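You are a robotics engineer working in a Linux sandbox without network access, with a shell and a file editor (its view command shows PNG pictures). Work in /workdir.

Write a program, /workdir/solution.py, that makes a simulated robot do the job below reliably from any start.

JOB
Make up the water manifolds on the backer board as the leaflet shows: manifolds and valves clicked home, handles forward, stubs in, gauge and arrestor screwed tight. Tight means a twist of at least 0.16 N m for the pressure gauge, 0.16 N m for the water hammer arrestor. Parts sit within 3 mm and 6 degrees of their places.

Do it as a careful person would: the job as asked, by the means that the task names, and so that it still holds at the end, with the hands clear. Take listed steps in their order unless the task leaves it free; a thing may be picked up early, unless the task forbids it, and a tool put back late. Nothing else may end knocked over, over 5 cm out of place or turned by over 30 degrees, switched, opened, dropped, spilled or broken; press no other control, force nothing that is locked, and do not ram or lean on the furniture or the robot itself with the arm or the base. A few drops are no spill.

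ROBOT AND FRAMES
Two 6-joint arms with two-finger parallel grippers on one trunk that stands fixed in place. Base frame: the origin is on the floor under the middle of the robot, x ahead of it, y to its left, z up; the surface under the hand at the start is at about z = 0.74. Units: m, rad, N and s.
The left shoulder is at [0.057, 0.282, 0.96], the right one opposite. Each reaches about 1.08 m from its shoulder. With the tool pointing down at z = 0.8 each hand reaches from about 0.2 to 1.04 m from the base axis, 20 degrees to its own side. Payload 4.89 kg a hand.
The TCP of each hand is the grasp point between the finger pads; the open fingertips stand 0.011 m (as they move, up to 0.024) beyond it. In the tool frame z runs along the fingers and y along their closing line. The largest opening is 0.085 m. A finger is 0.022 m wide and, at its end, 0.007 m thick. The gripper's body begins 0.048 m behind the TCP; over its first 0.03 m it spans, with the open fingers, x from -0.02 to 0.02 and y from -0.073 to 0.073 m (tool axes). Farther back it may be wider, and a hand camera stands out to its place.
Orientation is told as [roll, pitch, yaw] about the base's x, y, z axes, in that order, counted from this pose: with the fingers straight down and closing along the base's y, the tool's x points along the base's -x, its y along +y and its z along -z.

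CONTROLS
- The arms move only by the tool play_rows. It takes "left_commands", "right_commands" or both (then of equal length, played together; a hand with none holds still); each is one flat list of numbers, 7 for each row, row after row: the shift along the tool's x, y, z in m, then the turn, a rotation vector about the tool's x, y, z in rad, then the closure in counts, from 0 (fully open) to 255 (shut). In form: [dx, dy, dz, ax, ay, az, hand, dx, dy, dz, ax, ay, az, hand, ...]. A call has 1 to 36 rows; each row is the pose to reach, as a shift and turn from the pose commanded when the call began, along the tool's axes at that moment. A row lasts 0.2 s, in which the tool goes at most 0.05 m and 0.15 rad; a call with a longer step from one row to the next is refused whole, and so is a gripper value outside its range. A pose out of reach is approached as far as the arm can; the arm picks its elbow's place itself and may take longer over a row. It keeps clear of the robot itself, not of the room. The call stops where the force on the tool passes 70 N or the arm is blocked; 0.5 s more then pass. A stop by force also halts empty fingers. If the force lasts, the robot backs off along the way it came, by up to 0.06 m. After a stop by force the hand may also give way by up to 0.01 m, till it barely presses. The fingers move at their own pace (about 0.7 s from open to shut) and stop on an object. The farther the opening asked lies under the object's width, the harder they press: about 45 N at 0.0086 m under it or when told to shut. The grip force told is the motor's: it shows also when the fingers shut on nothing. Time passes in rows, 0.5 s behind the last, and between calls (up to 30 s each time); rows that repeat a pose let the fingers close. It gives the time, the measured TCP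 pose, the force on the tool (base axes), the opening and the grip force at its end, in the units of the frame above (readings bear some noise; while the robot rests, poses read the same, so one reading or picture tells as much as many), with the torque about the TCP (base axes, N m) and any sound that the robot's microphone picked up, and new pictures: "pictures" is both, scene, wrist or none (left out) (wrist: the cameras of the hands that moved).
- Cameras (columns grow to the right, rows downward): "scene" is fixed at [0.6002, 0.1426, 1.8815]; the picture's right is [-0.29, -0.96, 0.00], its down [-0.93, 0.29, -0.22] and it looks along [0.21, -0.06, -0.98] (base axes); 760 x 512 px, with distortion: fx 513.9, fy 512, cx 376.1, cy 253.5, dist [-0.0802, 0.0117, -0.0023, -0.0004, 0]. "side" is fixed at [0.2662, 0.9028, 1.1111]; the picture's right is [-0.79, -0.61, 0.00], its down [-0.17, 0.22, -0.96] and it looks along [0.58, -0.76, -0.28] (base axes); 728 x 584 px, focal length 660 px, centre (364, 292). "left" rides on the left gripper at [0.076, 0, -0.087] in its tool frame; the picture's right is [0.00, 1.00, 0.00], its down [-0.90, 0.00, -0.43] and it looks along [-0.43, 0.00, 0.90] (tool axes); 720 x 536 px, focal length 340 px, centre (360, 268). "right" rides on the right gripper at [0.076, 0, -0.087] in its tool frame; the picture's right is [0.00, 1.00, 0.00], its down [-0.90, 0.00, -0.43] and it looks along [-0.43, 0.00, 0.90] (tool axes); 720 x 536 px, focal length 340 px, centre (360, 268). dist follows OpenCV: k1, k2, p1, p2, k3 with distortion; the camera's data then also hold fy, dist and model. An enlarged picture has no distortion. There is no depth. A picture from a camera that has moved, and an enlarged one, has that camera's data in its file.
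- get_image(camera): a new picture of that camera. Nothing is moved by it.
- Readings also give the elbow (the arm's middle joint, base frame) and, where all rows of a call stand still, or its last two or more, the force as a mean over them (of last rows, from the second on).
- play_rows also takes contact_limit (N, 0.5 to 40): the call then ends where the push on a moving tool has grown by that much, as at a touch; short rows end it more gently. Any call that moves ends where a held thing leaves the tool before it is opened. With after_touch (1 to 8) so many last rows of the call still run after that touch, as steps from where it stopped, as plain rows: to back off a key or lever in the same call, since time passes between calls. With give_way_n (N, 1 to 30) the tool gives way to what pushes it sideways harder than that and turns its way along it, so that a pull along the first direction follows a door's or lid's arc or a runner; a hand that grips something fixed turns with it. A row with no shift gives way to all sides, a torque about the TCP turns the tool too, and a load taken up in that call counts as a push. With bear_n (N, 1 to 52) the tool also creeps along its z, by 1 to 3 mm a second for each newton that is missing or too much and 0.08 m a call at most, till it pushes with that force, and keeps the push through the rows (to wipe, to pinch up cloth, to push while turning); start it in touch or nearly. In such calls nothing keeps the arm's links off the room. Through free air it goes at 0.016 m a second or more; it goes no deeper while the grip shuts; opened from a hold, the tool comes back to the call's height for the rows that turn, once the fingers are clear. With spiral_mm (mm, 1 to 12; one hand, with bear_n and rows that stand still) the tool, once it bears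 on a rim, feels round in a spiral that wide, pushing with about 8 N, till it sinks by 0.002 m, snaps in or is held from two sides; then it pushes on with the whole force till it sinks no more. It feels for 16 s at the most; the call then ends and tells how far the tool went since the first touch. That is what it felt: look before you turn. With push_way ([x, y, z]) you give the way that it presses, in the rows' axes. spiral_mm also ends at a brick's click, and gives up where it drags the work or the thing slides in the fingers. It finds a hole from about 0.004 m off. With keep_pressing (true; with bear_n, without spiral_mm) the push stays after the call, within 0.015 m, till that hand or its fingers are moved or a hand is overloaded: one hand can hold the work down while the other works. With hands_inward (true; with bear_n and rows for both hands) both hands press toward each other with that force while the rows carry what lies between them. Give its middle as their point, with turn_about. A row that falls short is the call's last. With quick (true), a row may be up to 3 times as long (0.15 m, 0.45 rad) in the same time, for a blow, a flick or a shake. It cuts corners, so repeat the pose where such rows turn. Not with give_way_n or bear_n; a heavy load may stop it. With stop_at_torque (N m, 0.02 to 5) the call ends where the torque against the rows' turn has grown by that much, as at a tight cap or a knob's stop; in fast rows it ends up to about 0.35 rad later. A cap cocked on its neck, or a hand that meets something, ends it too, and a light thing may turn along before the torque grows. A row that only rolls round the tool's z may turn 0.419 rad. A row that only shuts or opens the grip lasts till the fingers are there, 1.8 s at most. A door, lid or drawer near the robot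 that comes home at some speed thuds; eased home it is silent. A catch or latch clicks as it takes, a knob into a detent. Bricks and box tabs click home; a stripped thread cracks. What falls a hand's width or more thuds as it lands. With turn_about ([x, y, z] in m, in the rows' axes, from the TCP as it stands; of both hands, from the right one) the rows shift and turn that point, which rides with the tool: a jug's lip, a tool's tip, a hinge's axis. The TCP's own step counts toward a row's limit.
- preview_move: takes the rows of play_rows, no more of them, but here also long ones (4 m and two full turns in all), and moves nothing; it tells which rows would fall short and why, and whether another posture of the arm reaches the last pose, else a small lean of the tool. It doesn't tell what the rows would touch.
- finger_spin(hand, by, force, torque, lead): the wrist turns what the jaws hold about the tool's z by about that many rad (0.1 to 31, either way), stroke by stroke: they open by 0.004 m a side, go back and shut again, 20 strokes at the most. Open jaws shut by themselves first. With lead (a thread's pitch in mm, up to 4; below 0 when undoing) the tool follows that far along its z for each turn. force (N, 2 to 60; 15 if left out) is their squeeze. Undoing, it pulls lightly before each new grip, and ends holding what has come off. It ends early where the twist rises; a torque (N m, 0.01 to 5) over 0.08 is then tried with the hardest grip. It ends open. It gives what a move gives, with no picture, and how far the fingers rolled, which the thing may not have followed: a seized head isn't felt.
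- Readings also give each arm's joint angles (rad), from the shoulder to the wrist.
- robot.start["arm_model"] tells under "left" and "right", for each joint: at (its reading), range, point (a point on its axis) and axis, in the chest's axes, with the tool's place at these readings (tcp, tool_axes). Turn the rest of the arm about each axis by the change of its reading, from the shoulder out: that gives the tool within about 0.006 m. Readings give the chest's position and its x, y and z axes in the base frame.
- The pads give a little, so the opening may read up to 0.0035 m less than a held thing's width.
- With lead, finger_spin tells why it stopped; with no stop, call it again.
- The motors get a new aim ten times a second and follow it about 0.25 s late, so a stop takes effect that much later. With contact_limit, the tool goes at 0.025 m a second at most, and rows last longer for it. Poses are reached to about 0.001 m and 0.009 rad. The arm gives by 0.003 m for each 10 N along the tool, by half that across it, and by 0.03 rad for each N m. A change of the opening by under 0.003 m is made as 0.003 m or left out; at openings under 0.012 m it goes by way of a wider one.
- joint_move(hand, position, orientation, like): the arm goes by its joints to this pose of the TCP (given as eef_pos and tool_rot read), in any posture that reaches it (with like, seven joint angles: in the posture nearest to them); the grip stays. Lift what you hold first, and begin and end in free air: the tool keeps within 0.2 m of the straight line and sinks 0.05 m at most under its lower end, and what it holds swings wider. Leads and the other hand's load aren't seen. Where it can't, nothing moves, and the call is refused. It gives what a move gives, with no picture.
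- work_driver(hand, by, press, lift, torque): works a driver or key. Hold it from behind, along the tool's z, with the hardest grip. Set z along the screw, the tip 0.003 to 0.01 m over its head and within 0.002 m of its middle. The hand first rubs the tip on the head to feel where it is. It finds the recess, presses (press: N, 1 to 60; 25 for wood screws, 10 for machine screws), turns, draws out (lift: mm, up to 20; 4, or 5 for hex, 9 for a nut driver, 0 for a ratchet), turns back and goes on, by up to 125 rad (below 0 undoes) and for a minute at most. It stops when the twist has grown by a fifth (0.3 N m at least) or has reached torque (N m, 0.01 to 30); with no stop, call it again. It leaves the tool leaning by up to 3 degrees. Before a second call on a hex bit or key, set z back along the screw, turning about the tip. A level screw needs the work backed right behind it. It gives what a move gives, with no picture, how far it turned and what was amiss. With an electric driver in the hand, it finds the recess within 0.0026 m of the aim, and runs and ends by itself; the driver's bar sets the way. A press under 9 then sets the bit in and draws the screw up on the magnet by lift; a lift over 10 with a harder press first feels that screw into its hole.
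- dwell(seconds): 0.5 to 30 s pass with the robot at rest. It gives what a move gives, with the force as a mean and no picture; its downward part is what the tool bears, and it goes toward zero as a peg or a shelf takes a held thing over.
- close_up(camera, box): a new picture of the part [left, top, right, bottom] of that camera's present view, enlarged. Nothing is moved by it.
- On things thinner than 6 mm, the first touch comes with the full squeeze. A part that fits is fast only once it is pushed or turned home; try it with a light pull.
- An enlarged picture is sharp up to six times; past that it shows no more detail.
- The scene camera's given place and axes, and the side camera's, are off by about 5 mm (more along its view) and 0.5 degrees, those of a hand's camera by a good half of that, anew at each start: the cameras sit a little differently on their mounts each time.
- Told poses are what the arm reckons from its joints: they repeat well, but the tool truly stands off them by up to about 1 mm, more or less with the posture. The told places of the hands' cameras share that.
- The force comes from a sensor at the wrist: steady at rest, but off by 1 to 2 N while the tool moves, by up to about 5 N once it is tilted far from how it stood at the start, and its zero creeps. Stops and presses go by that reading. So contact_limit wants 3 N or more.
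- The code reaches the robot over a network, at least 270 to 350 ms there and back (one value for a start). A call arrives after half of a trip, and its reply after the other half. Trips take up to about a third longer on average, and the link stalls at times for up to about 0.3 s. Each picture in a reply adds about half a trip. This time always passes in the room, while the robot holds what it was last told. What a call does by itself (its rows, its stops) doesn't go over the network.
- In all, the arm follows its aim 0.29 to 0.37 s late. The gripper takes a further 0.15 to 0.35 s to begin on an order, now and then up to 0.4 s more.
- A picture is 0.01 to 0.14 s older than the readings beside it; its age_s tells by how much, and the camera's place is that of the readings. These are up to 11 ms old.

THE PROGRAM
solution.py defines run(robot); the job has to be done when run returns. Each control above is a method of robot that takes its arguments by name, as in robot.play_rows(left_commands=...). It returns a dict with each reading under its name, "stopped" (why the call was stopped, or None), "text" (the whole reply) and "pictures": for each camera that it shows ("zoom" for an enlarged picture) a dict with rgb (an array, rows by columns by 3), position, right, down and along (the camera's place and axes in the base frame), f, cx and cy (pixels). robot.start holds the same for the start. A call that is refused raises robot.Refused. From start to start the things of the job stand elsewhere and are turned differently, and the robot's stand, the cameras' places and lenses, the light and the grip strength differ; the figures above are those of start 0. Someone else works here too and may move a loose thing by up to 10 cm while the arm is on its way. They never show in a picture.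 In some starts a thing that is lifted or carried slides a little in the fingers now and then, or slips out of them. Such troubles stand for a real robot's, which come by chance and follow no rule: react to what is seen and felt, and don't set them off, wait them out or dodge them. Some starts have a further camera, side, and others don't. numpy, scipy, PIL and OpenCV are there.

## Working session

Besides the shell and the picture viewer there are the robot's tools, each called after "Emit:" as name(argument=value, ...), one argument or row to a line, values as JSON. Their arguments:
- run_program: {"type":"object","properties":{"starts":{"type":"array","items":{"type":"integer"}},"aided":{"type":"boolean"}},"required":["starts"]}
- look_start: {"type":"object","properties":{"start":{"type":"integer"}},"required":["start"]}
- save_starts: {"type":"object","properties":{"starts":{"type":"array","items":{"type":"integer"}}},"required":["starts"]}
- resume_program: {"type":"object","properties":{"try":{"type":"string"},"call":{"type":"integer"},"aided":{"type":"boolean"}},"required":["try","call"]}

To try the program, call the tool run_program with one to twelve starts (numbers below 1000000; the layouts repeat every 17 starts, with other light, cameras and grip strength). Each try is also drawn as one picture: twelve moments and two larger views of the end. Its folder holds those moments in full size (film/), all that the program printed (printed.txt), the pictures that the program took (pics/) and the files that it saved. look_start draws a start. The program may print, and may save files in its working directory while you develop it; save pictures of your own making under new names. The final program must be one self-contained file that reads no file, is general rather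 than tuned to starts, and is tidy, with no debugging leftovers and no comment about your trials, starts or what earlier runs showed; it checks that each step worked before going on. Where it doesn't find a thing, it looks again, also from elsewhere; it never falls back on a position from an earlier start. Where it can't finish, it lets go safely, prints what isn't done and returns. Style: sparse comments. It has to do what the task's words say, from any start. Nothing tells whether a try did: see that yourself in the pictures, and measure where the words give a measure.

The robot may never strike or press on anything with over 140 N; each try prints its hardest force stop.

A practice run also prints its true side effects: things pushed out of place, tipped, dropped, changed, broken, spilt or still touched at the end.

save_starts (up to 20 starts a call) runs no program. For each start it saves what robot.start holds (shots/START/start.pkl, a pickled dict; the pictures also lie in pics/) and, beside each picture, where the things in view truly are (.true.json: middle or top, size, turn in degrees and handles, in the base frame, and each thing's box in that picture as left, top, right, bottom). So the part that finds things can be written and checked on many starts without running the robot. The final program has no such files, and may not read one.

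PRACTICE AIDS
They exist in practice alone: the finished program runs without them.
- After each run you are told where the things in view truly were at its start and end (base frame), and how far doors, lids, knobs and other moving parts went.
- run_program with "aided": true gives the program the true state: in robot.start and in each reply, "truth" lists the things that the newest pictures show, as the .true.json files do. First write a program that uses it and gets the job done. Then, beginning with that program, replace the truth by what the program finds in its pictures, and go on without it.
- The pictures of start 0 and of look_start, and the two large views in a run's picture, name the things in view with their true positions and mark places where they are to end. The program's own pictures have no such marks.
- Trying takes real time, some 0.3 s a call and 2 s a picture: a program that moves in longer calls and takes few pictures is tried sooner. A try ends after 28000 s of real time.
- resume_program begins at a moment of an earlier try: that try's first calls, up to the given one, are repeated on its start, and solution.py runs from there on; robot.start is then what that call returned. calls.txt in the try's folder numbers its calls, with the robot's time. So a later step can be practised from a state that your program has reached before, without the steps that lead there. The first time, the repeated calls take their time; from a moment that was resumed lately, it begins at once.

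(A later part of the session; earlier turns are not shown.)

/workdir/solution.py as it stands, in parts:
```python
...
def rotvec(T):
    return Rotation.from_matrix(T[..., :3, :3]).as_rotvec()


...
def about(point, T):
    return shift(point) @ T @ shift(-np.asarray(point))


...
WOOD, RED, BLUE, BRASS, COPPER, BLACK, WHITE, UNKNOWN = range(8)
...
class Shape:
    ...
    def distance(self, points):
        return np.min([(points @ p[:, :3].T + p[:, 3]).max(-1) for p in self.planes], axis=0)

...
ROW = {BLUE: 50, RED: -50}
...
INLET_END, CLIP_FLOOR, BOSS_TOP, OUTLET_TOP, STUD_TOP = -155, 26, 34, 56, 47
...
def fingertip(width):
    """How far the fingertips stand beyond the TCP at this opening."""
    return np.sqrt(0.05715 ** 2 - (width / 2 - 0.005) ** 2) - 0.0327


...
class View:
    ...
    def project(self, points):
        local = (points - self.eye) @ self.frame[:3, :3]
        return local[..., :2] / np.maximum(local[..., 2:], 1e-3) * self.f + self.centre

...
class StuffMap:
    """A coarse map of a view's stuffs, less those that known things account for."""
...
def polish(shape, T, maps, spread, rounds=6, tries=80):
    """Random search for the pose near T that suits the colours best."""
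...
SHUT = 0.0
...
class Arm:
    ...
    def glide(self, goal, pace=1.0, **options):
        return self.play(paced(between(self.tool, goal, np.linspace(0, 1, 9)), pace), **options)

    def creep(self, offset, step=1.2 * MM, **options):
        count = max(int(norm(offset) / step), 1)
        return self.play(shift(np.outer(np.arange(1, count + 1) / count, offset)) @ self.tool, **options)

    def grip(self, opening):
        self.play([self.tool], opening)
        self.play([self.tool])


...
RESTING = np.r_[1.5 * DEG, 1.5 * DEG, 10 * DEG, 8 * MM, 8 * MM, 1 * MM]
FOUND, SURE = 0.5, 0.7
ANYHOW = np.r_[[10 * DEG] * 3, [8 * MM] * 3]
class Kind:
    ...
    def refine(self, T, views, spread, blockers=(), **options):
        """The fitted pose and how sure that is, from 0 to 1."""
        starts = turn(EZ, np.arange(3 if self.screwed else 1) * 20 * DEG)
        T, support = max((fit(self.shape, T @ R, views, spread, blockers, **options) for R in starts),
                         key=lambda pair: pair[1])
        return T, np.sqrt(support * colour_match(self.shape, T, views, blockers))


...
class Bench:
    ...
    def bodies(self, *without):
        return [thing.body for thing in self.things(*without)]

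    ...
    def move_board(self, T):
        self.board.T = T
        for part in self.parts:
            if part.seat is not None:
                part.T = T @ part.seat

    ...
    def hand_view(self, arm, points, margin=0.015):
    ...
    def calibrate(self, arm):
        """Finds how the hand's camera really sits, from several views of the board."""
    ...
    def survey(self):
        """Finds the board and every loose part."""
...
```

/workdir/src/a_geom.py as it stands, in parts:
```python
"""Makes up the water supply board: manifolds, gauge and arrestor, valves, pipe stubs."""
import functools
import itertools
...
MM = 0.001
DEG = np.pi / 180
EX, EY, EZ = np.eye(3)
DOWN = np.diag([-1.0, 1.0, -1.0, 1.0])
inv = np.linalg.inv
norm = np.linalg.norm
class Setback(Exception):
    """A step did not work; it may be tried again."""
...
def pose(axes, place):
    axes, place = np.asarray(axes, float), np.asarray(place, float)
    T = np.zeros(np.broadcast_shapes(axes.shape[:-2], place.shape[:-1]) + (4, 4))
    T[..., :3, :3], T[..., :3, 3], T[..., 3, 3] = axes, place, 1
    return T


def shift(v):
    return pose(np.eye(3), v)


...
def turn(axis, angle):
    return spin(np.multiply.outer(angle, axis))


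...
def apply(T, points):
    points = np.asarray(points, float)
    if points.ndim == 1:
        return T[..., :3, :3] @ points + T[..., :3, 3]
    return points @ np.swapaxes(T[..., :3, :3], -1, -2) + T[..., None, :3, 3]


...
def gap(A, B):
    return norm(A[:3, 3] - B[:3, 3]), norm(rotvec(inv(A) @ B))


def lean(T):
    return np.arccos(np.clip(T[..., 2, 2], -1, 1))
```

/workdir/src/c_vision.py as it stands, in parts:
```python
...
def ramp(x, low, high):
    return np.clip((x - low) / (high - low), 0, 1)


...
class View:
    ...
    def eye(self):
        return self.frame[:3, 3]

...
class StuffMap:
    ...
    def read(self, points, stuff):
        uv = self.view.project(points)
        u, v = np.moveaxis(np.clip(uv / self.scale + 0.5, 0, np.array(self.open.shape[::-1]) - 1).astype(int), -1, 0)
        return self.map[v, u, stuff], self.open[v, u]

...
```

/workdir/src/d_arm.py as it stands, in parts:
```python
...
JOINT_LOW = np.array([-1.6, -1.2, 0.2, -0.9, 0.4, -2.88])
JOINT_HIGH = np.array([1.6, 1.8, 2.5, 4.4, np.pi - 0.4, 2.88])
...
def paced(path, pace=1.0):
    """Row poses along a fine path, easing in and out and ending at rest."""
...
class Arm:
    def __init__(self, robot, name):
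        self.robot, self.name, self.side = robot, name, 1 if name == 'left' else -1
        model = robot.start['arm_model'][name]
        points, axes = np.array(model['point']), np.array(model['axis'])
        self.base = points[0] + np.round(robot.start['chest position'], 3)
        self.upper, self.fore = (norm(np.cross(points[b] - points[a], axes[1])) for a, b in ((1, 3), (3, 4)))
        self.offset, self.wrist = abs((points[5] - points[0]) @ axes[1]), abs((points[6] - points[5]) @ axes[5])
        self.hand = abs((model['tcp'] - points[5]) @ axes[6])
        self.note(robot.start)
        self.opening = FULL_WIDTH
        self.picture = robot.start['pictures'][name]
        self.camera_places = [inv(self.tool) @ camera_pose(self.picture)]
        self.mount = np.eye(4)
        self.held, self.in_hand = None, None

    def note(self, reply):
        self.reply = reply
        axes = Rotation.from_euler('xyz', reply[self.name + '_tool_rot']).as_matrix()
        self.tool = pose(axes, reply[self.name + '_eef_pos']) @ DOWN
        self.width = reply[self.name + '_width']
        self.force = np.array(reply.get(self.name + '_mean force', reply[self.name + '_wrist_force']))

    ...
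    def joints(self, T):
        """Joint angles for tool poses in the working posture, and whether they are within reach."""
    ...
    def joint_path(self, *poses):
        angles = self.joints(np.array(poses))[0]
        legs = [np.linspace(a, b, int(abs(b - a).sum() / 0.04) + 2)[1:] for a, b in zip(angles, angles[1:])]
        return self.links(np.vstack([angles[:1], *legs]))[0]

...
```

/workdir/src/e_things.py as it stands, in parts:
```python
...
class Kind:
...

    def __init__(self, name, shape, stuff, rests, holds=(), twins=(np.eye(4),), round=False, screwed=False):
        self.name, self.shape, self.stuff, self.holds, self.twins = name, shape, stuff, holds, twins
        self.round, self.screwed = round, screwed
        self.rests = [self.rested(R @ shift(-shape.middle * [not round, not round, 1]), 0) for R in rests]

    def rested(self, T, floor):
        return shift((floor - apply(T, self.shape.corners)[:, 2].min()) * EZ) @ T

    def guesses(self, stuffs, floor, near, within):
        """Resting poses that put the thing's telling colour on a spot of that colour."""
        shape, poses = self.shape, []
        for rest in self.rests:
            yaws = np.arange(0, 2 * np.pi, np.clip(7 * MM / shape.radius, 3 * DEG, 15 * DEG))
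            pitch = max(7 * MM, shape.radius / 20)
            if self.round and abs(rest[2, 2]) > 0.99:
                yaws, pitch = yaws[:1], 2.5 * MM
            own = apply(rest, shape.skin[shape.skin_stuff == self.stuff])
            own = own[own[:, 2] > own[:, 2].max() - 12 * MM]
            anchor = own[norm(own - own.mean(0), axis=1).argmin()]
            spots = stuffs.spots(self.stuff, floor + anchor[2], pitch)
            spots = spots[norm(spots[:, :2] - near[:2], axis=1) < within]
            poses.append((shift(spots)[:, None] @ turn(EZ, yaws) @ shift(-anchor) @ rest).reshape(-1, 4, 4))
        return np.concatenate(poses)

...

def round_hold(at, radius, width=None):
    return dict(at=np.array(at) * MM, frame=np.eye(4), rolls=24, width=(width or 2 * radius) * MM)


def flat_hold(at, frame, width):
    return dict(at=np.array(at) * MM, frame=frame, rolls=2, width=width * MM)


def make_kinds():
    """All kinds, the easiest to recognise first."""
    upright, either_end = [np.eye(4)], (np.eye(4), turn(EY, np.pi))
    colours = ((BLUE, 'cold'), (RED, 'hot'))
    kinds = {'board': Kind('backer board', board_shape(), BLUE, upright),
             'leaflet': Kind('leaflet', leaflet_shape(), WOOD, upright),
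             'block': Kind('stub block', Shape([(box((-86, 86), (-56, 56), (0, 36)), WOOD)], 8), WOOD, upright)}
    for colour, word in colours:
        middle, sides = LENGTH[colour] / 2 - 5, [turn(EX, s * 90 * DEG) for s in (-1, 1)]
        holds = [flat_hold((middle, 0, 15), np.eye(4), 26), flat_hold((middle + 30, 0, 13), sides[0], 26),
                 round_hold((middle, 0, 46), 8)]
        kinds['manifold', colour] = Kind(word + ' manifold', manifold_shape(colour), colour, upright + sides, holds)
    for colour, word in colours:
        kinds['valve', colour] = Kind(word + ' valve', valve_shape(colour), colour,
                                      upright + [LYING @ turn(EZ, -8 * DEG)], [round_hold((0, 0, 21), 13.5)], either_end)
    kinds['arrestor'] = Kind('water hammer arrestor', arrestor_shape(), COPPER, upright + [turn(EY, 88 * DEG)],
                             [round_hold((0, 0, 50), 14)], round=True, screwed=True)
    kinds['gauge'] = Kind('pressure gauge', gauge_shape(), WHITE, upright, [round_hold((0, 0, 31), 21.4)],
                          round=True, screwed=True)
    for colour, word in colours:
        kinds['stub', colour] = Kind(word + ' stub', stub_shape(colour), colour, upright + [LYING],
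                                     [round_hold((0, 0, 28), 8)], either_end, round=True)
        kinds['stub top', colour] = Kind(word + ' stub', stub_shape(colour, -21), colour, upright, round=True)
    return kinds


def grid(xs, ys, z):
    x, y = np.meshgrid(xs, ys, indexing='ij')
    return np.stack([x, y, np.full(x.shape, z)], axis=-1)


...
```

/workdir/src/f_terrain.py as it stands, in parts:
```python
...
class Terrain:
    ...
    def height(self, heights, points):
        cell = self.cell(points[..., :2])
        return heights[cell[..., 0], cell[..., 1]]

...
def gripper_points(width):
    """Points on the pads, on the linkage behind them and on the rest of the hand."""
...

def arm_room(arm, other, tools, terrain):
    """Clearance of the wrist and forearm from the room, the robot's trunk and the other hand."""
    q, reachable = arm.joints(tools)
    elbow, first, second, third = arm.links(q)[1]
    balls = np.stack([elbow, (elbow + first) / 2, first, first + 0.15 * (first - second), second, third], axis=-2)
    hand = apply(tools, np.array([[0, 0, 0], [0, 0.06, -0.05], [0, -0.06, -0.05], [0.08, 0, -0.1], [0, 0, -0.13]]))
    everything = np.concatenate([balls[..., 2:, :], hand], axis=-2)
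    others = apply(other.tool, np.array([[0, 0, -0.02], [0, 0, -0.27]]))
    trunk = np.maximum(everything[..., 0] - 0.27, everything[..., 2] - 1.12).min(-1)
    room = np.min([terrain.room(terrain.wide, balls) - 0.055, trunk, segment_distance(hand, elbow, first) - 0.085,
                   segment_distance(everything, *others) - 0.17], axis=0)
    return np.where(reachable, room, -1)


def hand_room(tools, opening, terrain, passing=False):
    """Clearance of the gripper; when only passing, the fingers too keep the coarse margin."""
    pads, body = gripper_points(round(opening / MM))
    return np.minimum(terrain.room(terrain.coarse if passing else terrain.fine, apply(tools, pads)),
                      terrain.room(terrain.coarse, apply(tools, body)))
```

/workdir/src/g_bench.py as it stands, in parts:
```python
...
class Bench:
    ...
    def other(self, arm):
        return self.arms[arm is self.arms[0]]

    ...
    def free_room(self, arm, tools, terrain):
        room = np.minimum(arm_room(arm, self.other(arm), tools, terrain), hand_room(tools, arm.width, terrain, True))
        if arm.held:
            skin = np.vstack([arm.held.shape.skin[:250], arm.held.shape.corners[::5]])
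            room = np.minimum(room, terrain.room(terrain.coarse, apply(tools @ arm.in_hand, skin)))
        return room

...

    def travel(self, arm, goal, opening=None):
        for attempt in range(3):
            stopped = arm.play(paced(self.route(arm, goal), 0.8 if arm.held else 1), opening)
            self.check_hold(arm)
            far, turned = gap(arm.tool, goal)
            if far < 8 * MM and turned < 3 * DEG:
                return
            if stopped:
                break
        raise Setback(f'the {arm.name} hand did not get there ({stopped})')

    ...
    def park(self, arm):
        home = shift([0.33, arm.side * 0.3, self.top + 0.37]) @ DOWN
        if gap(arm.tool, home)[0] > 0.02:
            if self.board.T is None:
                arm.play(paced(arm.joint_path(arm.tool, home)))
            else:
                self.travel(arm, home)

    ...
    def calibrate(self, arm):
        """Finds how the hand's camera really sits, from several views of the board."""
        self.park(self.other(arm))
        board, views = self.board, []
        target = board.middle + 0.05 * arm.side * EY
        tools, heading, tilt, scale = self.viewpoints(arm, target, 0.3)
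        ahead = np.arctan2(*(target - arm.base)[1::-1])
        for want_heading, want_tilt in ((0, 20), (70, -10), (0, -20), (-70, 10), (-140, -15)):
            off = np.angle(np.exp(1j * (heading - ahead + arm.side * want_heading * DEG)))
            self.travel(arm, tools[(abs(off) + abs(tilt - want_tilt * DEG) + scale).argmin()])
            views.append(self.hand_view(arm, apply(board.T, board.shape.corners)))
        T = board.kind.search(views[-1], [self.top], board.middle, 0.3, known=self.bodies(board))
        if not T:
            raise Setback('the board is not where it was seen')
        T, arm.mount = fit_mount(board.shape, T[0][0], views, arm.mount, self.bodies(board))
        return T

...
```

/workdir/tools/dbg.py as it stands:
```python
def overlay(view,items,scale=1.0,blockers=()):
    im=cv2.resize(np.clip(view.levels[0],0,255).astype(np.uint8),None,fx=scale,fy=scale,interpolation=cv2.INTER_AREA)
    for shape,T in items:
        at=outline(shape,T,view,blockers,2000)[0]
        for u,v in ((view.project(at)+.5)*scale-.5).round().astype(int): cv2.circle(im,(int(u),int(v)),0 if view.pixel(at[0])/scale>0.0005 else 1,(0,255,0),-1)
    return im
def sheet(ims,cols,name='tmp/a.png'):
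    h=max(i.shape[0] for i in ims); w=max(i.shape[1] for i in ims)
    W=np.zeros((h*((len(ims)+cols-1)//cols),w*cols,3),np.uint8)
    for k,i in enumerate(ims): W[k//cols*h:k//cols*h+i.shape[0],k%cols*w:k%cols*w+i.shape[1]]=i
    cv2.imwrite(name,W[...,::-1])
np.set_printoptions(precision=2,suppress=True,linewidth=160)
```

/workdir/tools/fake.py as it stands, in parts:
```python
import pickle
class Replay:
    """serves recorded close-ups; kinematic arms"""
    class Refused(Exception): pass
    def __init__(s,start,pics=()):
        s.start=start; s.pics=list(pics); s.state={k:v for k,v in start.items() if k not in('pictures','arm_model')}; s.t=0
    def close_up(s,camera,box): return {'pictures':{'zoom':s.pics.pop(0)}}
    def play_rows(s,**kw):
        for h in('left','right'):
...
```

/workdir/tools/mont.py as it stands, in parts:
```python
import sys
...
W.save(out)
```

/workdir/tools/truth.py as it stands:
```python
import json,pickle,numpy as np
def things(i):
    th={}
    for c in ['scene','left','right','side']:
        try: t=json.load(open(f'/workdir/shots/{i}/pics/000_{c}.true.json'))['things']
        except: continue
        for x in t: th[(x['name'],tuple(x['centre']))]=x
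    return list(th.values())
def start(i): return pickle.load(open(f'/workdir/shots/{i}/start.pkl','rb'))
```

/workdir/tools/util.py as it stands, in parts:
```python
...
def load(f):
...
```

```bash
cd /workdir; python - <<'E'
import re
p='src/e_things.py'; s=open(p).read()
s=s.replace('''    def guesses(self''','''    def nearest(self, T, like):
        """Of the poses that come to the same as T, the one most like the given one."""
        T = max((T @ twin for twin in self.twins), key=lambda U: np.sum(U[:3, :3] * like[:3, :3]))
        R = inv(T) @ like
        return T @ turn(EZ, self.round * np.arctan2(R[1, 0] - R[0, 1], R[0, 0] + R[1, 1]))

    def guesses(self''')
open(p,'w').write(s)
p='src/f_terrain.py'; s=open(p).read()
s=s.replace("def arm_room(arm, other, tools, terrain):","def arm_room(arm, tools, terrain):").replace("others = apply(other.tool, np.array([[0, 0, -0.02], [0, 0, -0.27]]))","others = apply(arm.home, np.array([[0, 0, -0.02], [0, 0, -0.27]])) * [1, -1, 1]").replace("and the other hand.","and the other, parked hand.")
open(p,'w').write(s)
p='src/g_bench.py'; s=open(p).read()
s=s.replace("arm_room(arm, self.other(arm), tools, terrain)","arm_room(arm, tools, terrain)")
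s=s.replace('''        home = shift([0.33, arm.side * 0.3, self.top + 0.37]) @ DOWN
        if gap(arm.tool, home)[0] > 0.02:
            if self.board.T is None:
                arm.play(paced(arm.joint_path(arm.tool, home)))
            else:
                self.travel(arm, home)''','''        if gap(arm.tool, arm.home)[0] > 0.02:
            if self.board.T is None:
                arm.play(paced(arm.joint_path(arm.tool, arm.home)))
            else:
                self.travel(arm, arm.home)''')
s=s.replace('''    def travel(self, arm, goal, opening=None):
''','''    def travel(self, arm, goal, opening=None):
        if goal is not arm.home:
            self.park(self.other(arm))
''')
s=s.replace('''        self.park(self.other(arm))
        board, views''','''        board, views''')
open(p,'w').write(s)
p='src/d_arm.py'; s=open(p).read()
s=s.replace("        self.note(robot.start)\n","        self.home = shift([0.33, self.side * 0.3, 1.11]) @ DOWN\n        self.note(robot.start)\n")
open(p,'w').write(s)
E
cat > src/h_plan.py <<'E'
# ---------------------------------------------------------------- choosing how to move a part

HOVER, LIFT, PLAY = 70 * MM, 40 * MM, 7 * MM
MOST_LEAN = 62 * DEG
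Move = collections.namedtuple('Move', 'cost arm tool width target final')


@functools.cache
def grips(kind):
    """Tool poses in the part's frame that keep the hand clear of the rest of it, with widths and costs."""
    found = []
    for hold in kind.holds:
        roll, tilt, depth = (a.ravel() for a in np.meshgrid(
            np.arange(hold['rolls']) * 2 * np.pi / hold['rolls'], np.arange(-90, 91, 15) * DEG,
            np.array([10, 7.5, 5.5, 3, 1]) * MM))
        width = hold['width']
        tools = (shift(hold['at']) @ hold['frame'] @ turn(EZ, roll) @ turn(EY, tilt) @ DOWN
                 @ shift(np.outer(depth - fingertip(width), EZ)))
        good = (depth * abs(np.sin(tilt)) + 8.5 * MM * np.cos(tilt) > 5.4 * MM) & ((depth > 5 * MM) | (width < 0.02))
        for opening in (width + 4 * MM, width + 2 * PLAY):
            for points, least in zip(gripper_points(round(opening / MM)), (1 * MM, 4 * MM)):
                for k in np.flatnonzero(good):
                    at = apply(tools[k], points)
                    at = at[(abs(at - kind.shape.middle) < np.ptp(kind.shape.corners, axis=0) / 2 + least).all(1)]
                    good[k] = (kind.shape.distance(at) > least).all()
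        found.append((tools[good], np.full(good.sum(), width), hold['cost'] + (10 * MM - depth[good]) * 60))
    return [np.concatenate(column) for column in zip(*found)]


def strain(arm, tools, widths, terrain):
    """What it costs to take or leave a part at these tool poses; infinite where it cannot be done."""
    slope = lean(tools @ DOWN)
    cost = np.where(slope < MOST_LEAN, slope + slope ** 2, np.inf)
    for back, up in ((0, 0), (HOVER, 0), (0, LIFT), (HOVER / 2, 0)):
        k = np.flatnonzero(cost < np.inf)
        if len(k):
            cost[k[arm_room(arm, shift(up * EZ) @ tools[k] @ shift(-back * EZ), terrain) < 0]] = np.inf
    for width in np.unique(widths):
        for back, play in ((0, 0), (0, PLAY), (HOVER / 4, PLAY), (HOVER / 2, PLAY), (HOVER, PLAY)):
            k = np.flatnonzero((cost < np.inf) & (widths == width))
            if len(k):
                room = hand_room(tools[k] @ shift(-back * EZ), width + 2 * play, terrain)
                cost[k] += np.where(room > 0.5 * MM, 0.1 * ramp(room, 4 * MM, 0), np.inf)
    q = arm.joints(tools)[0]
    slack = np.minimum(q - JOINT_LOW, JOINT_HIGH - q)
    return cost + 0.6 * ramp(slack, 0.45, 0).sum(-1) + 0.05 * abs(q[..., 5])


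class Planner:
    """Finds a way to a seat: in one move, or by standing the part on the bench on the way."""

    def __init__(self, bench, part, seat):
        self.bench, self.part, self.kind = bench, part, part.kind
        self.terrain = bench.terrain(part)
        self.seats = seat @ turn(EZ, np.arange(24 if part.kind.round else 1) * 15 * DEG)
        self.known = {}

    def takes(self, arm, T):
        key = arm.name, T.tobytes()
        if key not in self.known:
            tools, widths, costs = grips(self.kind)
            self.known[key] = costs + strain(arm, T @ tools, widths, self.terrain)
        return self.known[key]

    def move(self, source, targets, final):
        tools, widths, _ = grips(self.kind)
        moves = []
        for arm, twin in itertools.product(self.bench.arms, self.kind.twins):
            take = self.takes(arm, source @ twin)
            target, k = (a.ravel() for a in np.meshgrid(np.arange(len(targets)), np.flatnonzero(take < np.inf)))
            ends = targets[target] @ tools[k]
            slope = lean(ends @ DOWN)
            order = np.argsort(take[k] + slope + slope ** 2)
            order = order[slope[order] < (self.kind.seat_lean if final else MOST_LEAN)]
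            order = order[arm.joints(ends[order])[1]] if len(order) else order
            for n in range(0, min(len(order), 900), 150):
                chunk = order[n:n + 150]
                cost = take[k[chunk]] + strain(arm, ends[chunk], widths[k[chunk]], self.terrain)
                if cost.min() < np.inf:
                    best = chunk[cost.argmin()]
                    moves.append(Move(cost.min(), arm, source @ twin @ tools[k[best]], widths[k[best]],
                                      targets[target[best]] @ inv(twin), final))
                    break
        return min(moves, key=lambda move: move.cost, default=None)

    def stands(self, rest, near):
        """Batches of poses on free spots of the bench, the handiest spots first."""
        bench, terrain, shape = self.bench, self.terrain, self.part.shape
        spots = grid(np.arange(bench.front + 0.06, 1.0, 0.02), np.arange(bench.right + 0.08, bench.left - 0.08, 0.02),
                     bench.top).reshape(-1, 3)
        space = ndimage.distance_transform_edt(terrain.fine < bench.top + 5 * MM) * terrain.CELL
        space = np.minimum(terrain.height(space, spots), spots[:, 0] - bench.front)
        reach = np.min([norm((spots - arm.base)[:, :2], axis=1) for arm in bench.arms], axis=0)
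        cost = (1.5 * ramp(space, 0.12, 0.03) + 8 * np.maximum(abs(reach - 0.66) - 0.1, 0)
                + norm(spots - near, axis=1) + norm(spots - self.seats[0, :3, 3], axis=1))
        cost[space < 0.035] = np.inf
        outline = np.vstack([shape.corners, shape.skin[:200]]) * [1, 1, 1]
        while cost.min() < np.inf:
            spot = spots[cost.argmin()]
            cost[norm(spots - spot, axis=1) < 0.07] = np.inf
            poses = shift(spot) @ turn(EZ, np.arange(24) * 15 * DEG) @ rest
            points = apply(poses, outline)
            free = (terrain.height(terrain.coarse, points) < bench.top + 8 * MM) & (points[..., 0] > bench.front + 0.02)
            if free.all(1).any():
                yield poses[free.all(1)]

    def plan(self, source, legs):
        """The first move of a way with so many legs."""
        if legs == 1:
            return self.move(source, self.seats, True)
        rest = self.kind.rests[0] if legs == 2 else shift(-source[:3, 3] * [1, 1, 0] - self.bench.top * EZ) @ source
        if legs > 2:
            rest = self.kind.rested(pose(source[:3, :3], np.zeros(3)) @ shift(-self.part.shape.middle), 0)
        for poses in itertools.islice(self.stands(rest, source[:3, 3]), 10):
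            for _ in range(3):
                move = self.move(source, poses, False) if len(poses) else None
                if move is None:
                    break
                if self.plan(move.target, legs - 1):
                    return move
                poses = poses[[gap(self.kind.nearest(T, move.target), move.target)[1] > 40 * DEG for T in poses]]

    def first_move(self):
        for legs in (1, 2, 3):
            move = self.plan(self.part.T, legs)
            if move:
                return move
        raise Setback(f'no grip on the {self.part.name} is free and within reach')
E
python - <<'E'
p='/workdir/src/a_geom.py'; s=open(p).read()
s=s.replace("import functools","import collections\nimport functools"); open(p,'w').write(s)
p='/workdir/src/e_things.py'; s=open(p).read()
s=s.replace("round=False, screwed=False):","round=False, screwed=False,\n                 seat_lean=32 * DEG):").replace("self.round, self.screwed = round, screwed","self.round, self.screwed, self.seat_lean = round, screwed, 1 * DEG if screwed else seat_lean")
s=s.replace('''def round_hold(at, radius, width=None):
    return dict(at=np.array(at) * MM, frame=np.eye(4), rolls=24, width=(width or 2 * radius) * MM)''','''def round_hold(at, radius, cost=0.0):
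    return dict(at=np.array(at) * MM, frame=np.eye(4), rolls=24, width=2 * radius * MM, cost=cost)''')
s=s.replace('''def flat_hold(at, frame, width):
    return dict(at=np.array(at) * MM, frame=frame, rolls=2, width=width * MM)''','''def flat_hold(at, frame, width, cost=0.0):
    return dict(at=np.array(at) * MM, frame=frame, rolls=2, width=width * MM, cost=cost)''')
s=s.replace('''holds = [flat_hold((middle, 0, 15), np.eye(4), 26), flat_hold((middle + 30, 0, 13), sides[0], 26),
                 round_hold((middle, 0, 46), 8)]''','''holds = [flat_hold((middle + x, 0, 15), np.eye(4), 26, abs(x) / 50) for x in (0, -25, 25)]
        holds += [flat_hold((middle + 28, 0, 13), side, 26, 0.5) for side in sides]
        holds += [round_hold((middle, 0, 47), 8, 1.5)]''')
open(p,'w').write(s)
E
grep -n "truth\|stub" tools/truth.py | head -3; python - <<'E'
import json
t=json.load(open('/workdir/shots/13/pics/000_scene.true.json'))
for x in t['things'][:20]: print({k:v for k,v in x.items() if k!='box'})
print([k for k in t if k!='things'])
E
```

```text
{'name': 'backer board', 'centre': [0.769, -0.014, 0.76], 'size': [0.38, 0.19, 0.04], 'yaw': 85.0, 'tilt': 0, 'foot_top_z': [0.74, 0.78]}
{'name': 'pipe stub', 'centre': [0.719, -0.352, 0.797], 'size': [0.016, 0.016, 0.09], 'yaw': -172.0, 'tilt': 0, 'foot_top_z': [0.752, 0.842]}
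{'name': 'pipe stub', 'centre': [0.78, -0.399, 0.797], 'size': [0.016, 0.016, 0.09], 'yaw': -172.0, 'tilt': 0, 'foot_top_z': [0.752, 0.842]}
{'name': 'pipe stub', 'centre': [0.733, -0.461, 0.797], 'size': [0.016, 0.016, 0.09], 'yaw': -172.0, 'tilt': 0, 'foot_top_z': [0.752, 0.842]}
{'name': 'pipe stub', 'centre': [0.772, -0.345, 0.797], 'size': [0.016, 0.016, 0.09], 'yaw': -172.0, 'tilt': 0, 'foot_top_z': [0.752, 0.842]}
{'name': 'pipe stub', 'centre': [0.726, -0.407, 0.797], 'size': [0.016, 0.016, 0.09], 'yaw': -172.0, 'tilt': 0, 'foot_top_z': [0.752, 0.842]}
{'name': 'pipe stub', 'centre': [0.787, -0.454, 0.797], 'size': [0.016, 0.016, 0.09], 'yaw': -172.0, 'tilt': 0, 'foot_top_z': [0.752, 0.842]}
{'name': 'cold manifold', 'centre': [0.946, -0.05, 0.768], 'size': [0.332, 0.026, 0.056], 'yaw': -92.0, 'tilt': 0, 'foot_top_z': [0.74, 0.796]}
{'name': 'cold shutoff valve', 'centre': [0.898, 0.367, 0.755], 'size': [0.034, 0.042, 0.064], 'yaw': -170.0, 'tilt': 90, 'foot_top_z': [0.734, 0.775]}
{'name': 'cold shutoff valve', 'centre': [0.597, 0.216, 0.755], 'size': [0.034, 0.042, 0.064], 'yaw': 135.0, 'tilt': 90, 'foot_top_z': [0.734, 0.775]}
{'name': 'cold shutoff valve', 'centre': [0.845, 0.274, 0.755], 'size': [0.034, 0.042, 0.064], 'yaw': -120.0, 'tilt': 90, 'foot_top_z': [0.734, 0.775]}
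{'name': 'cold shutoff valve', 'centre': [1.037, 0.263, 0.755], 'size': [0.034, 0.042, 0.064], 'yaw': 89.0, 'tilt': 90, 'foot_top_z': [0.734, 0.775]}
{'name': 'pressure gauge', 'centre': [0.625, 0.363, 0.761], 'size': [0.043, 0.042, 0.042], 'yaw': -45.0, 'tilt': 0, 'foot_top_z': [0.74, 0.782]}
{'name': 'hot manifold', 'centre': [0.911, -0.426, 0.753], 'size': [0.222, 0.026, 0.056], 'yaw': 82.0, 'tilt': 90, 'foot_top_z': [0.74, 0.766]}
{'name': 'hot shutoff valve', 'centre': [0.759, 0.487, 0.755], 'size': [0.034, 0.042, 0.064], 'yaw': -93.0, 'tilt': 90, 'foot_top_z': [0.734, 0.775]}
{'name': 'hot shutoff valve', 'centre': [0.943, 0.213, 0.755], 'size': [0.034, 0.042, 0.064], 'yaw': 95.0, 'tilt': 90, 'foot_top_z': [0.732, 0.779]}
['time_s']
```

```bash
cd /workdir; ls -la runs/006_start13 runs/006_start13/pics | head -40; cat runs/006_start13/calls.txt | head -40
```

```text
runs/006_start13:
total 23184
drwxr-xr-x  4 agent agent     4096 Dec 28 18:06 .
drwxr-xr-x 13 agent agent     4096 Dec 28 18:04 ..
-rw-r--r--  1 agent agent      603 Jan  1  1970 calls.txt
drwxr-xr-x  2 agent agent     4096 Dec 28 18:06 film
-rw-r--r--  1 agent agent  1570391 Jan  1  1970 film.png
-rw-r--r--  1 agent agent 22083676 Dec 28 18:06 log.pkl
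drwxr-xr-x  2 agent agent     4096 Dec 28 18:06 pics
-rw-r--r--  1 agent agent      227 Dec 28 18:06 printed.txt
-rw-r--r--  1 agent agent    55607 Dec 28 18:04 solution.py

runs/006_start13/pics:
total 12988
drwxr-xr-x 2 agent agent   4096 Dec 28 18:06 .
drwxr-xr-x 4 agent agent   4096 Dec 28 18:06 ..
-rw-r--r-- 1 agent agent    195 Jan  1  1970 000_left.json
-rw-r--r-- 1 agent agent 644368 Jan  1  1970 000_left.png
-rw-r--r-- 1 agent agent    196 Jan  1  1970 000_right.json
-rw-r--r-- 1 agent agent 551745 Jan  1  1970 000_right.png
-rw-r--r-- 1 agent agent    278 Jan  1  1970 000_scene.json
-rw-r--r-- 1 agent agent 583931 Jan  1  1970 000_scene.png
-rw-r--r-- 1 agent agent    199 Jan  1  1970 000_side.json
-rw-r--r-- 1 agent agent 618354 Jan  1  1970 000_side.png
-rw-r--r-- 1 agent agent    198 Jan  1  1970 004_zoom.json
-rw-r--r-- 1 agent agent 609196 Jan  1  1970 004_zoom.png
-rw-r--r-- 1 agent agent    200 Jan  1  1970 005_zoom.json
-rw-r--r-- 1 agent agent 503459 Jan  1  1970 005_zoom.png
-rw-r--r-- 1 agent agent    198 Jan  1  1970 006_zoom.json
-rw-r--r-- 1 agent agent 527133 Jan  1  1970 006_zoom.png
-rw-r--r-- 1 agent agent    199 Jan  1  1970 007_zoom.json
-rw-r--r-- 1 agent agent 528479 Jan  1  1970 007_zoom.png
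-rw-r--r-- 1 agent agent    199 Jan  1  1970 008_zoom.json
-rw-r--r-- 1 agent agent 501085 Jan  1  1970 008_zoom.png
-rw-r--r-- 1 agent agent    197 Jan  1  1970 009_zoom.json
-rw-r--r-- 1 agent agent 528494 Jan  1  1970 009_zoom.png
-rw-r--r-- 1 agent agent    198 Jan  1  1970 010_zoom.json
-rw-r--r-- 1 agent agent 586408 Jan  1  1970 010_zoom.png
-rw-r--r-- 1 agent agent    198 Jan  1  1970 011_zoom.json
-rw-r--r-- 1 agent agent 610511 Jan  1  1970 011_zoom.png
1 3.5 s play_rows
2 6.4 s play_rows
3 6.8 s close_up
4 7.3 s close_up
5 7.8 s close_up
6 8.3 s close_up
7 8.8 s close_up
8 9.4 s close_up
9 9.9 s close_up
10 10.4 s close_up
11 10.9 s close_up
12 25.0 s play_rows
13 25.3 s close_up
14 29.3 s play_rows
15 29.6 s close_up
16 33.3 s play_rows
17 33.7 s close_up
18 37.4 s play_rows
19 37.7 s close_up
20 41.2 s play_rows
21 41.6 s close_up
22 47.2 s play_rows
23 51.0 s play_rows
24 51.4 s close_up
25 54.9 s play_rows
26 55.3 s close_up
27 58.6 s play_rows
28 58.9 s close_up
29 62.7 s play_rows
30 63.0 s close_up
31 66.8 s play_rows
32 67.1 s close_up
```

```bash
cd /workdir; cat > src/i_hands.py <<'E'
# ---------------------------------------------------------------- handling

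HOSTING = np.r_[0.4 * DEG, 0.4 * DEG, 2 * DEG, 4 * MM, 4 * MM, 1 * MM]


class Hands(Bench):
    def sight(self, arm, thing, view=None, spread=RESTING):
        """Corrects a thing's pose from a close look; raises a setback if it is not there."""
        view = view or self.hand_view(arm, apply(thing.T, thing.shape.corners))
        kind, others = thing.kind, self.bodies(thing)
        T, sure = kind.refine(thing.T, [view], spread, others)
        if sure < SURE:
            stuffs = StuffMap(view, thing.middle, others)
            near = polish(thing.shape, thing.T, [stuffs], spread * [0, 0, 1, 1, 1, 0])[0]
            T, sure = max((T, sure), kind.refine(near, [view], spread, others), key=lambda pair: pair[1])
        log('sight', thing.name, sure, (T[:3, 3] - thing.T[:3, 3]) * 1e3, gap(T, thing.T)[1] / DEG, view=view, body=(thing.shape, T))
        if sure < FOUND:
            raise Setback(f'the {thing.name} is not where it was')
        return T

    def look_in_hand(self, arm, also=()):
        part = arm.held
        view = self.hand_view(arm, [*apply(arm.tool @ arm.in_hand, part.shape.corners), *also])
        expected = arm.tool @ arm.in_hand
        T, sure = part.kind.refine(expected, [view], ANYHOW)
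        log('in hand', part.name, sure, (inv(arm.tool) @ T - arm.in_hand)[:3, 3] * 1e3, rotvec(inv(arm.tool) @ T @ inv(arm.in_hand)) / DEG, view=view, body=(part.shape, T))
        arm.in_hand = inv(arm.tool) @ T
        view.blockers.append((part.shape, T))
        return view

    def take(self, part, move):
        arm, before = move.arm, part.T
        self.travel(arm, move.tool @ shift(-HOVER * EZ), move.width + 2 * PLAY)
        part.T = self.sight(arm, part)
        tool = part.kind.nearest(part.T, before) @ inv(before) @ move.tool
        arm.glide(tool @ shift(-0.6 * HOVER * EZ))
        stopped = arm.glide(tool, contact_limit=6)
        log('down', stopped, gap(arm.tool, tool), arm.force)
        arm.grip(SHUT)
        log('grip', arm.width, move.width, arm.force)
        arm.held, arm.in_hand = part, inv(arm.tool) @ part.T
        arm.glide(shift(LIFT * EZ) @ arm.tool, 0.5)
        log('lift', arm.width, arm.force)

    def aimed(self, arm, target, height):
        """The tool pose that holds the part so high over the target."""
        return shift(height * EZ) @ arm.held.kind.nearest(target, arm.tool @ arm.in_hand) @ inv(arm.in_hand)

    def release(self, arm, width):
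        part, T = arm.held, arm.tool @ arm.in_hand
        arm.grip(width + 2 * PLAY)
        arm.held, part.T = None, T
        arm.glide(arm.tool @ shift(-HOVER * EZ), 0.5)

    def stand(self, part, move):
        arm = move.arm
        self.travel(arm, shift(25 * MM * EZ) @ move.target @ inv(arm.in_hand))
        self.look_in_hand(arm)
        arm.glide(self.aimed(arm, move.target, 5 * MM), 0.5)
        stopped = arm.creep(-10 * MM * EZ, contact_limit=3.5)
        log('stand', stopped, ((arm.tool @ arm.in_hand)[:3, 3] - move.target[:3, 3]) * 1e3, arm.force)
        self.release(arm, move.width)
        part.T = move.target
        part.T = self.sight(arm, part)
E
cat > exp/dev.py <<'E'


import pickle, traceback
np.set_printoptions(precision=2,suppress=True,linewidth=200)
_n=[0]
def _f(x):
    if isinstance(x,(float,np.floating)): return f'{x:.4g}'
    if isinstance(x,tuple): return '('+' '.join(_f(y) for y in x)+')'
    return str(x)
def log(*a,view=None,body=None,bodies=()):
    tag=''
    if view is not None:
        _n[0]+=1; tag=f'[{_n[0]}]'
        im=np.clip(view.levels[0],0,255).astype(np.uint8).copy()
        bl,view.blockers=view.blockers,view.blockers[:1]
        for shape,T in ([body] if body else [])+list(bodies):
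            at=outline(shape,T,view,(),700)[0]
            for u,v in view.project(at).round().astype(int): cv2.circle(im,(int(u),int(v)),1,(0,255,0),-1)
        view.blockers=bl
        cv2.imwrite(f'v{_n[0]:03d}.jpg',im[...,::-1],[1,80])
    print(f'{_clock():.0f}',*[_f(x) for x in a],tag,flush=True)
_arms=[]
_init=Arm.__init__
def _i(s,*a): _init(s,*a); _arms.append(s)
Arm.__init__=_i
def _clock(): return max([a.reply.get('time_s',0) for a in _arms] or [0])
E
cat > exp/e5.py <<'E'

def probe(b,arm,target,z0,z1,fmax=46):
    arm.glide(b.aimed(arm,target,z0*MM),0.4)
    f0=arm.force[2]; base=arm.tool
    out=[]
    for k in range(40):
        arm.play([shift(-1.5*MM*EZ)@arm.tool] if arm.force[2]-f0<3 else [shift(-(1.5*MM)*EZ)@arm.tool])
        d=((arm.tool@arm.in_hand)[:3,3]-target[:3,3])*1e3
        extra=[k for k in arm.reply if 'sound' in k]
        out.append(f'{d[2]:.1f}:{arm.force[2]-f0:.0f}({norm(arm.force[:2]):.0f})'+''.join(str(arm.reply[k]) for k in extra))
        if extra or 'click' in arm.reply['text']: print(arm.reply['text'][-300:])
        if arm.force[2]-f0>fmax or d[2]<z1: break
    print(' '.join(out))
def run(robot):
    b=Hands(robot)
    b.survey(); T0=b.board.T
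    for arm in b.arms:
        T=b.calibrate(arm); log(arm.name,T[:3,3]*1e3,rotvec(T)/DEG,arm.mount[:3,3]*1e3,rotvec(arm.mount)/DEG)
    d=T@inv(T0); d=shift((T[:3,3]-T0[:3,3])*[1,1,0])@about(T0[:3,3],turn(EZ,rotvec(d)[2]))
    for t in b.things(): t.T=d@t.T
    b.board.T=T
    cold,hot=b.parts[:2]
    def bring(part,seat,host,rise):
        while True:
            m=Planner(b,part,b.board.T@seat).first_move()
            log('move',part.name,m.arm.name,m.cost,lean(m.tool@DOWN)/DEG,m.final)
            b.take(part,m)
            if m.final: break
            b.stand(part,m)
        arm=m.arm
        b.travel(arm,shift(rise*MM*EZ)@m.target@inv(arm.in_hand))
        for k in range(2):
            v=b.look_in_hand(arm,[m.target[:3,3]])
            T=b.sight(arm,host,v,HOSTING)
            b.move_board(T if host is b.board else T@inv(host.seat))
            arm.glide(b.aimed(arm,b.board.T@seat,(rise-8*(k+1))*MM),0.4)
        return m
    for part,c in ((cold,BLUE),(hot,RED)):
        seat=shift(np.array([INLET_END,ROW[c],CLIP_FLOOR])*MM)
        m=bring(part,seat,b.board,40); arm=m.arm
        probe(b,arm,b.board.T@seat,16,-8)
        print(arm.reply['text'])
        arm.glide(shift(3*MM*EZ)@arm.tool); log('pull',arm.force)
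        arm.glide(shift(-2*MM*EZ)@arm.tool); log('pull',arm.force)
        b.release(arm,m.width); part.seat=seat; b.move_board(b.board.T)
        b.sight(arm,part,None,ANYHOW)
    for arm in b.arms: b.park(arm)
E
cat > mk <<'E'
#!/bin/sh
cd /workdir; cat src/[a-i]_*.py exp/dev.py "$@" > solution.py
E
chmod +x mk; ./mk exp/e5.py
cat > tmp/t4.py <<'E'
import sys,pickle,time; sys.path.insert(0,'tools')
from truth import *
import glob
for f in sorted(glob.glob('src/[a-i]_*.py'))+['tools/dbg.py','tools/fake.py']: exec(compile(open(f).read(),f,'exec'))
s=5
L=pickle.load(open(f'runs/006_start{s}/log.pkl','rb'))
b=Hands(Replay(start(s),[p[1] for p in L['pics']])); b.survey()
for k in b.kinds.values():
    if k.holds:
        t=time.time(); g=grips(k); print(k.name,len(g[0]),round(time.time()-t,1))
for part,c in zip(b.parts,(BLUE,RED)):
    seat=shift(np.array([INLET_END,ROW[c],CLIP_FLOOR])*MM)
    for n in range(3):
        t=time.time(); m=Planner(b,part,b.board.T@seat).first_move(); print(part.name,m.arm.name,m.cost,lean(m.tool@DOWN)/DEG,m.target[:3,3],m.final,time.time()-t)
        part.T=m.target
        if m.final: break
E
python tmp/t4.py
```

```text
cold manifold 948 0.7
hot manifold 1057 0.5
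cold valve 936 0.3
hot valve 936 0.3
water hammer arrestor 888 0.2
pressure gauge 936 0.2
cold stub 1320 0.2
hot stub 1320 0.2
cold manifold left 0.2708040745100573 1.36026742504471 [0.74 0.2  0.77] True 0.1952042579650879
hot manifold right 1.6280160768242944 16.14166772526643 [ 0.72 -0.32  0.75] False 0.19669866561889648
hot manifold right 4.933348812583514 29.52423984997469 [ 0.68 -0.28  0.74] False 0.09938693046569824
hot manifold right 0.12270063226295477 0.0 [0.64 0.2  0.77] True 0.07456707954406738
```

Emit:
run_program(
  starts=[5],
)

```text
start 5: the program ran to its end; ended at 281 s after 164 calls; force stops 0; side effects: none; picture: runs/007_start5/film.png
truly, at the start (base frame, m): backer board middle [0.696, 0.043, 0.76], turned -90.0 degrees; pipe stub middle [0.574, -0.227, 0.797], turned 165.0 degrees; pipe stub middle [0.612, -0.294, 0.797], turned 165.0 degrees; pipe stub middle [0.546, -0.333, 0.797], turned 165.0 degrees; pipe stub middle [0.626, -0.241, 0.797], turned 165.0 degrees; pipe stub middle [0.56, -0.28, 0.797], turned 165.0 degrees; pipe stub middle [0.598, -0.347, 0.797], turned 165.0 degrees; cold manifold middle [0.831, 0.079, 0.768], turned 87.0 degrees; cold shutoff valve middle [0.682, 0.487, 0.755], turned -15.0 degrees; cold shutoff valve middle [0.646, 0.365, 0.755], turned 136.0 degrees; cold shutoff valve middle [0.547, 0.134, 0.755], turned 102.0 degrees; cold shutoff valve middle [0.544, 0.265, 0.755], turned 155.0 degrees; pressure gauge middle [0.914, 0.089, 0.761], turned -175.0 degrees; hot manifold middle [0.999, -0.341, 0.753], turned 41.0 degrees; hot shutoff valve middle [0.782, 0.325, 0.755], turned -40.0 degrees; hot shutoff valve middle [0.916, 0.222, 0.755], turned 176.0 degrees
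truly, at the end (base frame, m): backer board middle [0.696, 0.045, 0.76], turned -90.0 degrees; pipe stub middle [0.574, -0.227, 0.797], turned 165.0 degrees; pipe stub middle [0.612, -0.294, 0.797], turned 165.0 degrees; pipe stub middle [0.546, -0.333, 0.797], turned 165.0 degrees; pipe stub middle [0.626, -0.241, 0.797], turned 165.0 degrees; pipe stub middle [0.56, -0.28, 0.797], turned 165.0 degrees; pipe stub middle [0.598, -0.347, 0.797], turned 165.0 degrees; cold manifold middle [0.746, 0.056, 0.794], turned -90.0 degrees; cold shutoff valve middle [0.682, 0.487, 0.755], turned -15.0 degrees; cold shutoff valve middle [0.646, 0.365, 0.755], turned 136.0 degrees; cold shutoff valve middle [0.547, 0.134, 0.755], turned 102.0 degrees; cold shutoff valve middle [0.544, 0.265, 0.755], turned 155.0 degrees; pressure gauge middle [0.914, 0.089, 0.761], turned -175.0 degrees; hot manifold middle [0.647, 0.111, 0.794], turned -90.0 degrees; hot shutoff valve middle [0.782, 0.325, 0.755], turned -40.0 degrees; hot shutoff valve middle [0.916, 0.222, 0.755], turned 176.0 degrees
.7564 [-0.59 -0.47  0.61] [ 0.14 -0.1   0.2 ] [8]
172 stand None [-0.16  0.93 -2.8 ] [ 0.3 -0.6 -0.4] 
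176 sight hot manifold 0.6864 [-1.5   1.1   0.78] 2.004 [9]
176 move hot manifold right 5.153 31.28 False 
181 sight hot manifold 0.7536 [ 1.04 -0.91 -0.96] 0.6081 [10]
186 down None (0.0008457 0.003755) [ 1.  -0.7  0.2] 
189 grip 0.0157 0.016 [ 1.76 -1.66  1.16] 
191 lift 0.0157 [ 0.9 -0.2 -4.1] 
198 in hand hot manifold 0.753 [ 0.26 -0.27  1.74] [-0.37 -1.69 -0.08] [11]
202 stand stopped in row 8 (right hand): the force on the tool changed by as much as was asked; the commanded pose now lies on the row's line, as far along as the tool got [ 0.34 -0.53 -0.22] [-1.8  1.4 -3.9] 
207 sight hot manifold 0.7409 [-0.11 -1.08 -0.43] 0.2604 [12]
207 move hot manifold right 0.1321 0.1043 True 
213 sight hot manifold 0.8205 [ 0.39  2.65 -0.31] 0.4626 [13]
218 down None (0.0004041 0.002503) [0.3 0.4 0.6] 
220 grip 0.026 0.026 [0.21 0.54 1.05] 
222 lift 0.026 [ 0.3  0.4 -3.8] 
227 in hand hot manifold 0.8284 [-1.12 -0.32  1.58] [ 0.13 -0.75 -0.29] [14]
227 sight backer board 0.9174 [ 0.2   2.48 -0.46] 0.1883 [15]
229 in hand hot manifold 0.8379 [-0.01 -0.07 -0.04] [ 0.18 -0.15  0.04] [16]
229 sight backer board 0.9392 [-0.03 -0.11 -0.11] 0.01199 [17]
14.7:0(1) 13.2:-0(1) 11.6:0(0) 9.5:0(1) 8.4:-0(1) 7.2:-0(1) 5.2:-0(1) 4.0:0(0) 2.7:0(0) 1.4:4(0) -0.0:6(1) -0.2:8(1) -0.2:12(0) -0.2:14(0) -0.1:16(2) -0.6:17(5) -0.6:21(6) -0.6:24(7) -0.5:27(8) -0.5:30(9) -0.5:32(10) -0.4:36(11) -0.4:38(12) -0.7:40(13) -2.4:41(13) -2.2:42(12) -4.7:40(11) -5.8:42(12) -5.9:44(12) -9.6:39(10)
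time_s: 266.9
left_eef_pos: [0.3297, 0.3011, 1.1101]
left_tool_rot: [-0.007, 0.004, -0.003]
left_wrist_force: [-0.5, -0.3, 0.5]
left_ft_torque: [0.05, -0.08, 0.02]
left_width: 0.0403
left_grip_force: 0.0
left_joint angles: [-0.065, -0.562, 0.0, 2.049, 1.482, 1.564, -0.066]
left_elbow: [-0.166, 0.399, 1.319]
right_eef_pos: [0.6458, 0.1063, 0.7843]
right_tool_rot: [0.002, 0.019, -1.573]
right_wrist_force: [-8.7, -4.4, 35.9]
right_ft_torque: [-0.17, 0.33, -0.04]
right_width: 0.026
right_grip_force: 40.0
right_joint angles: [0.555, 0.906, 0.0, 1.192, 2.11, 1.555, 2.129]
right_elbow: [0.3411, -0.2369, 1.2219]
right joints allow a turn about the tool's z of: [0.873, -5.061]
chest position: [-0.0009, -0.0002, 0.9599]
chest axes: [[1.0, 0.0, 0.0009], [0.0, 1.0, 0.0003], [-0.0009, -0.0003, 1.0]]
268 pull [-7.  -2.3 29.3] 
270 pull [-9.  -3.6 34.6] 
276 sight hot manifold 0.8439 [ 0.27 -0.48 -1.97] 0.5868 [18]
```

```bash
cd /workdir; grep -v "^left_\|^right\|^chest\|^time_s" runs/007_start5/printed.txt | head -40 | cut -c1-420; ls runs/007_start5
```

```text
39 left [697.17  44.19 742.34] [ -0.    -0.06 -90.11] [ 0.62 -0.04 -1.35] [0.02 0.08 0.02] 
65 right [694.8   43.29 738.96] [ -0.12   0.06 -90.08] [ 1.03  0.99 -2.7 ] [0.32 0.13 0.12] 
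65 move cold manifold left 0.2691 1.37 True 
76 sight cold manifold 0.7315 [ 0.09  2.58 -0.74] 0.4439 [1]
81 down None (0.0002896 0.001882) [-0.2 -0.3  1.1] 
84 grip 0.026 0.026 [ 0.57 -0.61  1.95] 
86 lift 0.026 [ 0.1 -0.8 -4.6] 
93 in hand cold manifold 0.8513 [-3.48  0.55 11.76] [ 0.74 -2.47  0.47] [2]
93 sight backer board 0.812 [ 0.2  -1.29  0.32] 0.07054 [3]
95 in hand cold manifold 0.8222 [-0.08  0.04  0.67] [ 0.1  -0.3   0.03] [4]
95 sight backer board 0.8326 [0.39 0.43 0.34] 0.09056 [5]
14.4:1(1) 14.0:1(1) 12.0:1(1) 10.3:1(1) 9.1:3(1) 7.3:4(1) 5.4:4(1) 4.5:4(1) 2.3:4(1) 1.8:5(1) 1.7:8(0) 2.0:13(1) 1.9:14(2) 2.2:19(1) 1.9:20(1) 1.2:23(5) 1.5:24(5) 1.7:27(6) 2.0:31(8) 2.0:34(9) 2.0:36(9) 2.0:38(10) 2.0:42(11) 2.3:44(11) 1.0:44(11) -1.3:43(11) -1.7:45(10) -4.2:42(9) -5.6:43(9) -6.8:44(10) -10.4:40(7)
left joints allow a turn about the tool's z of: [1.745, -4.189]
136 pull [-3.2  0.1 29. ] 
138 pull [-3.5  0.9 32.2] 
143 sight cold manifold 0.866 [ 0.71  0.75 -4.  ] 1.687 [6]
143 move hot manifold right 1.716 16.13 False 
154 sight hot manifold 0.8 [-1.15 -0.37 -0.08] 0.9262 [7]
159 down None (0.0003212 0.00687) [ 0.3 -0.5  0.4] 
162 grip 0.026 0.026 [-0.29 -0.08  0.75] 
164 lift 0.026 [ 0.4 -0.2 -3.6] 
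167 in hand hot manifold 0.7564 [-0.59 -0.47  0.61] [ 0.14 -0.1   0.2 ] [8]
172 stand None [-0.16  0.93 -2.8 ] [ 0.3 -0.6 -0.4] 
176 sight hot manifold 0.6864 [-1.5   1.1   0.78] 2.004 [9]
176 move hot manifold right 5.153 31.28 False 
181 sight hot manifold 0.7536 [ 1.04 -0.91 -0.96] 0.6081 [10]
186 down None (0.0008457 0.003755) [ 1.  -0.7  0.2] 
189 grip 0.0157 0.016 [ 1.76 -1.66  1.16] 
191 lift 0.0157 [ 0.9 -0.2 -4.1] 
198 in hand hot manifold 0.753 [ 0.26 -0.27  1.74] [-0.37 -1.69 -0.08] [11]
202 stand stopped in row 8 (right hand): the force on the tool changed by as much as was asked; the commanded pose now lies on the row's line, as far along as the tool got [ 0.34 -0.53 -0.22] [-1.8  1.4 -3.9] 
207 sight hot manifold 0.7409 [-0.11 -1.08 -0.43] 0.2604 [12]
207 move hot manifold right 0.1321 0.1043 True 
213 sight hot manifold 0.8205 [ 0.39  2.65 -0.31] 0.4626 [13]
218 down None (0.0004041 0.002503) [0.3 0.4 0.6] 
220 grip 0.026 0.026 [0.21 0.54 1.05] 
222 lift 0.026 [ 0.3  0.4 -3.8] 
227 in hand hot manifold 0.8284 [-1.12 -0.32  1.58] [ 0.13 -0.75 -0.29] [14]
227 sight backer board 0.9174 [ 0.2   2.48 -0.46] 0.1883 [15]
229 in hand hot manifold 0.8379 [-0.01 -0.07 -0.04] [ 0.18 -0.15  0.04] [16]
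calls.txt
film
film.png
pics
printed.txt
solution.py
v001.jpg
v002.jpg
v003.jpg
v004.jpg
v005.jpg
v006.jpg
v007.jpg
v008.jpg
v009.jpg
v010.jpg
v011.jpg
v012.jpg
v013.jpg
v014.jpg
v015.jpg
v016.jpg
v017.jpg
v018.jpg
```

```bash
cd /workdir; python tools/mont.py tmp/a.png 3 0.75 runs/007_start5/v00[2456].jpg runs/007_start5/v01[68].jpg; grep -c . runs/007_start5/printed.txt; grep -i "click\|sound\|heard" runs/007_start5/printed.txt | head
```

```text
84
```

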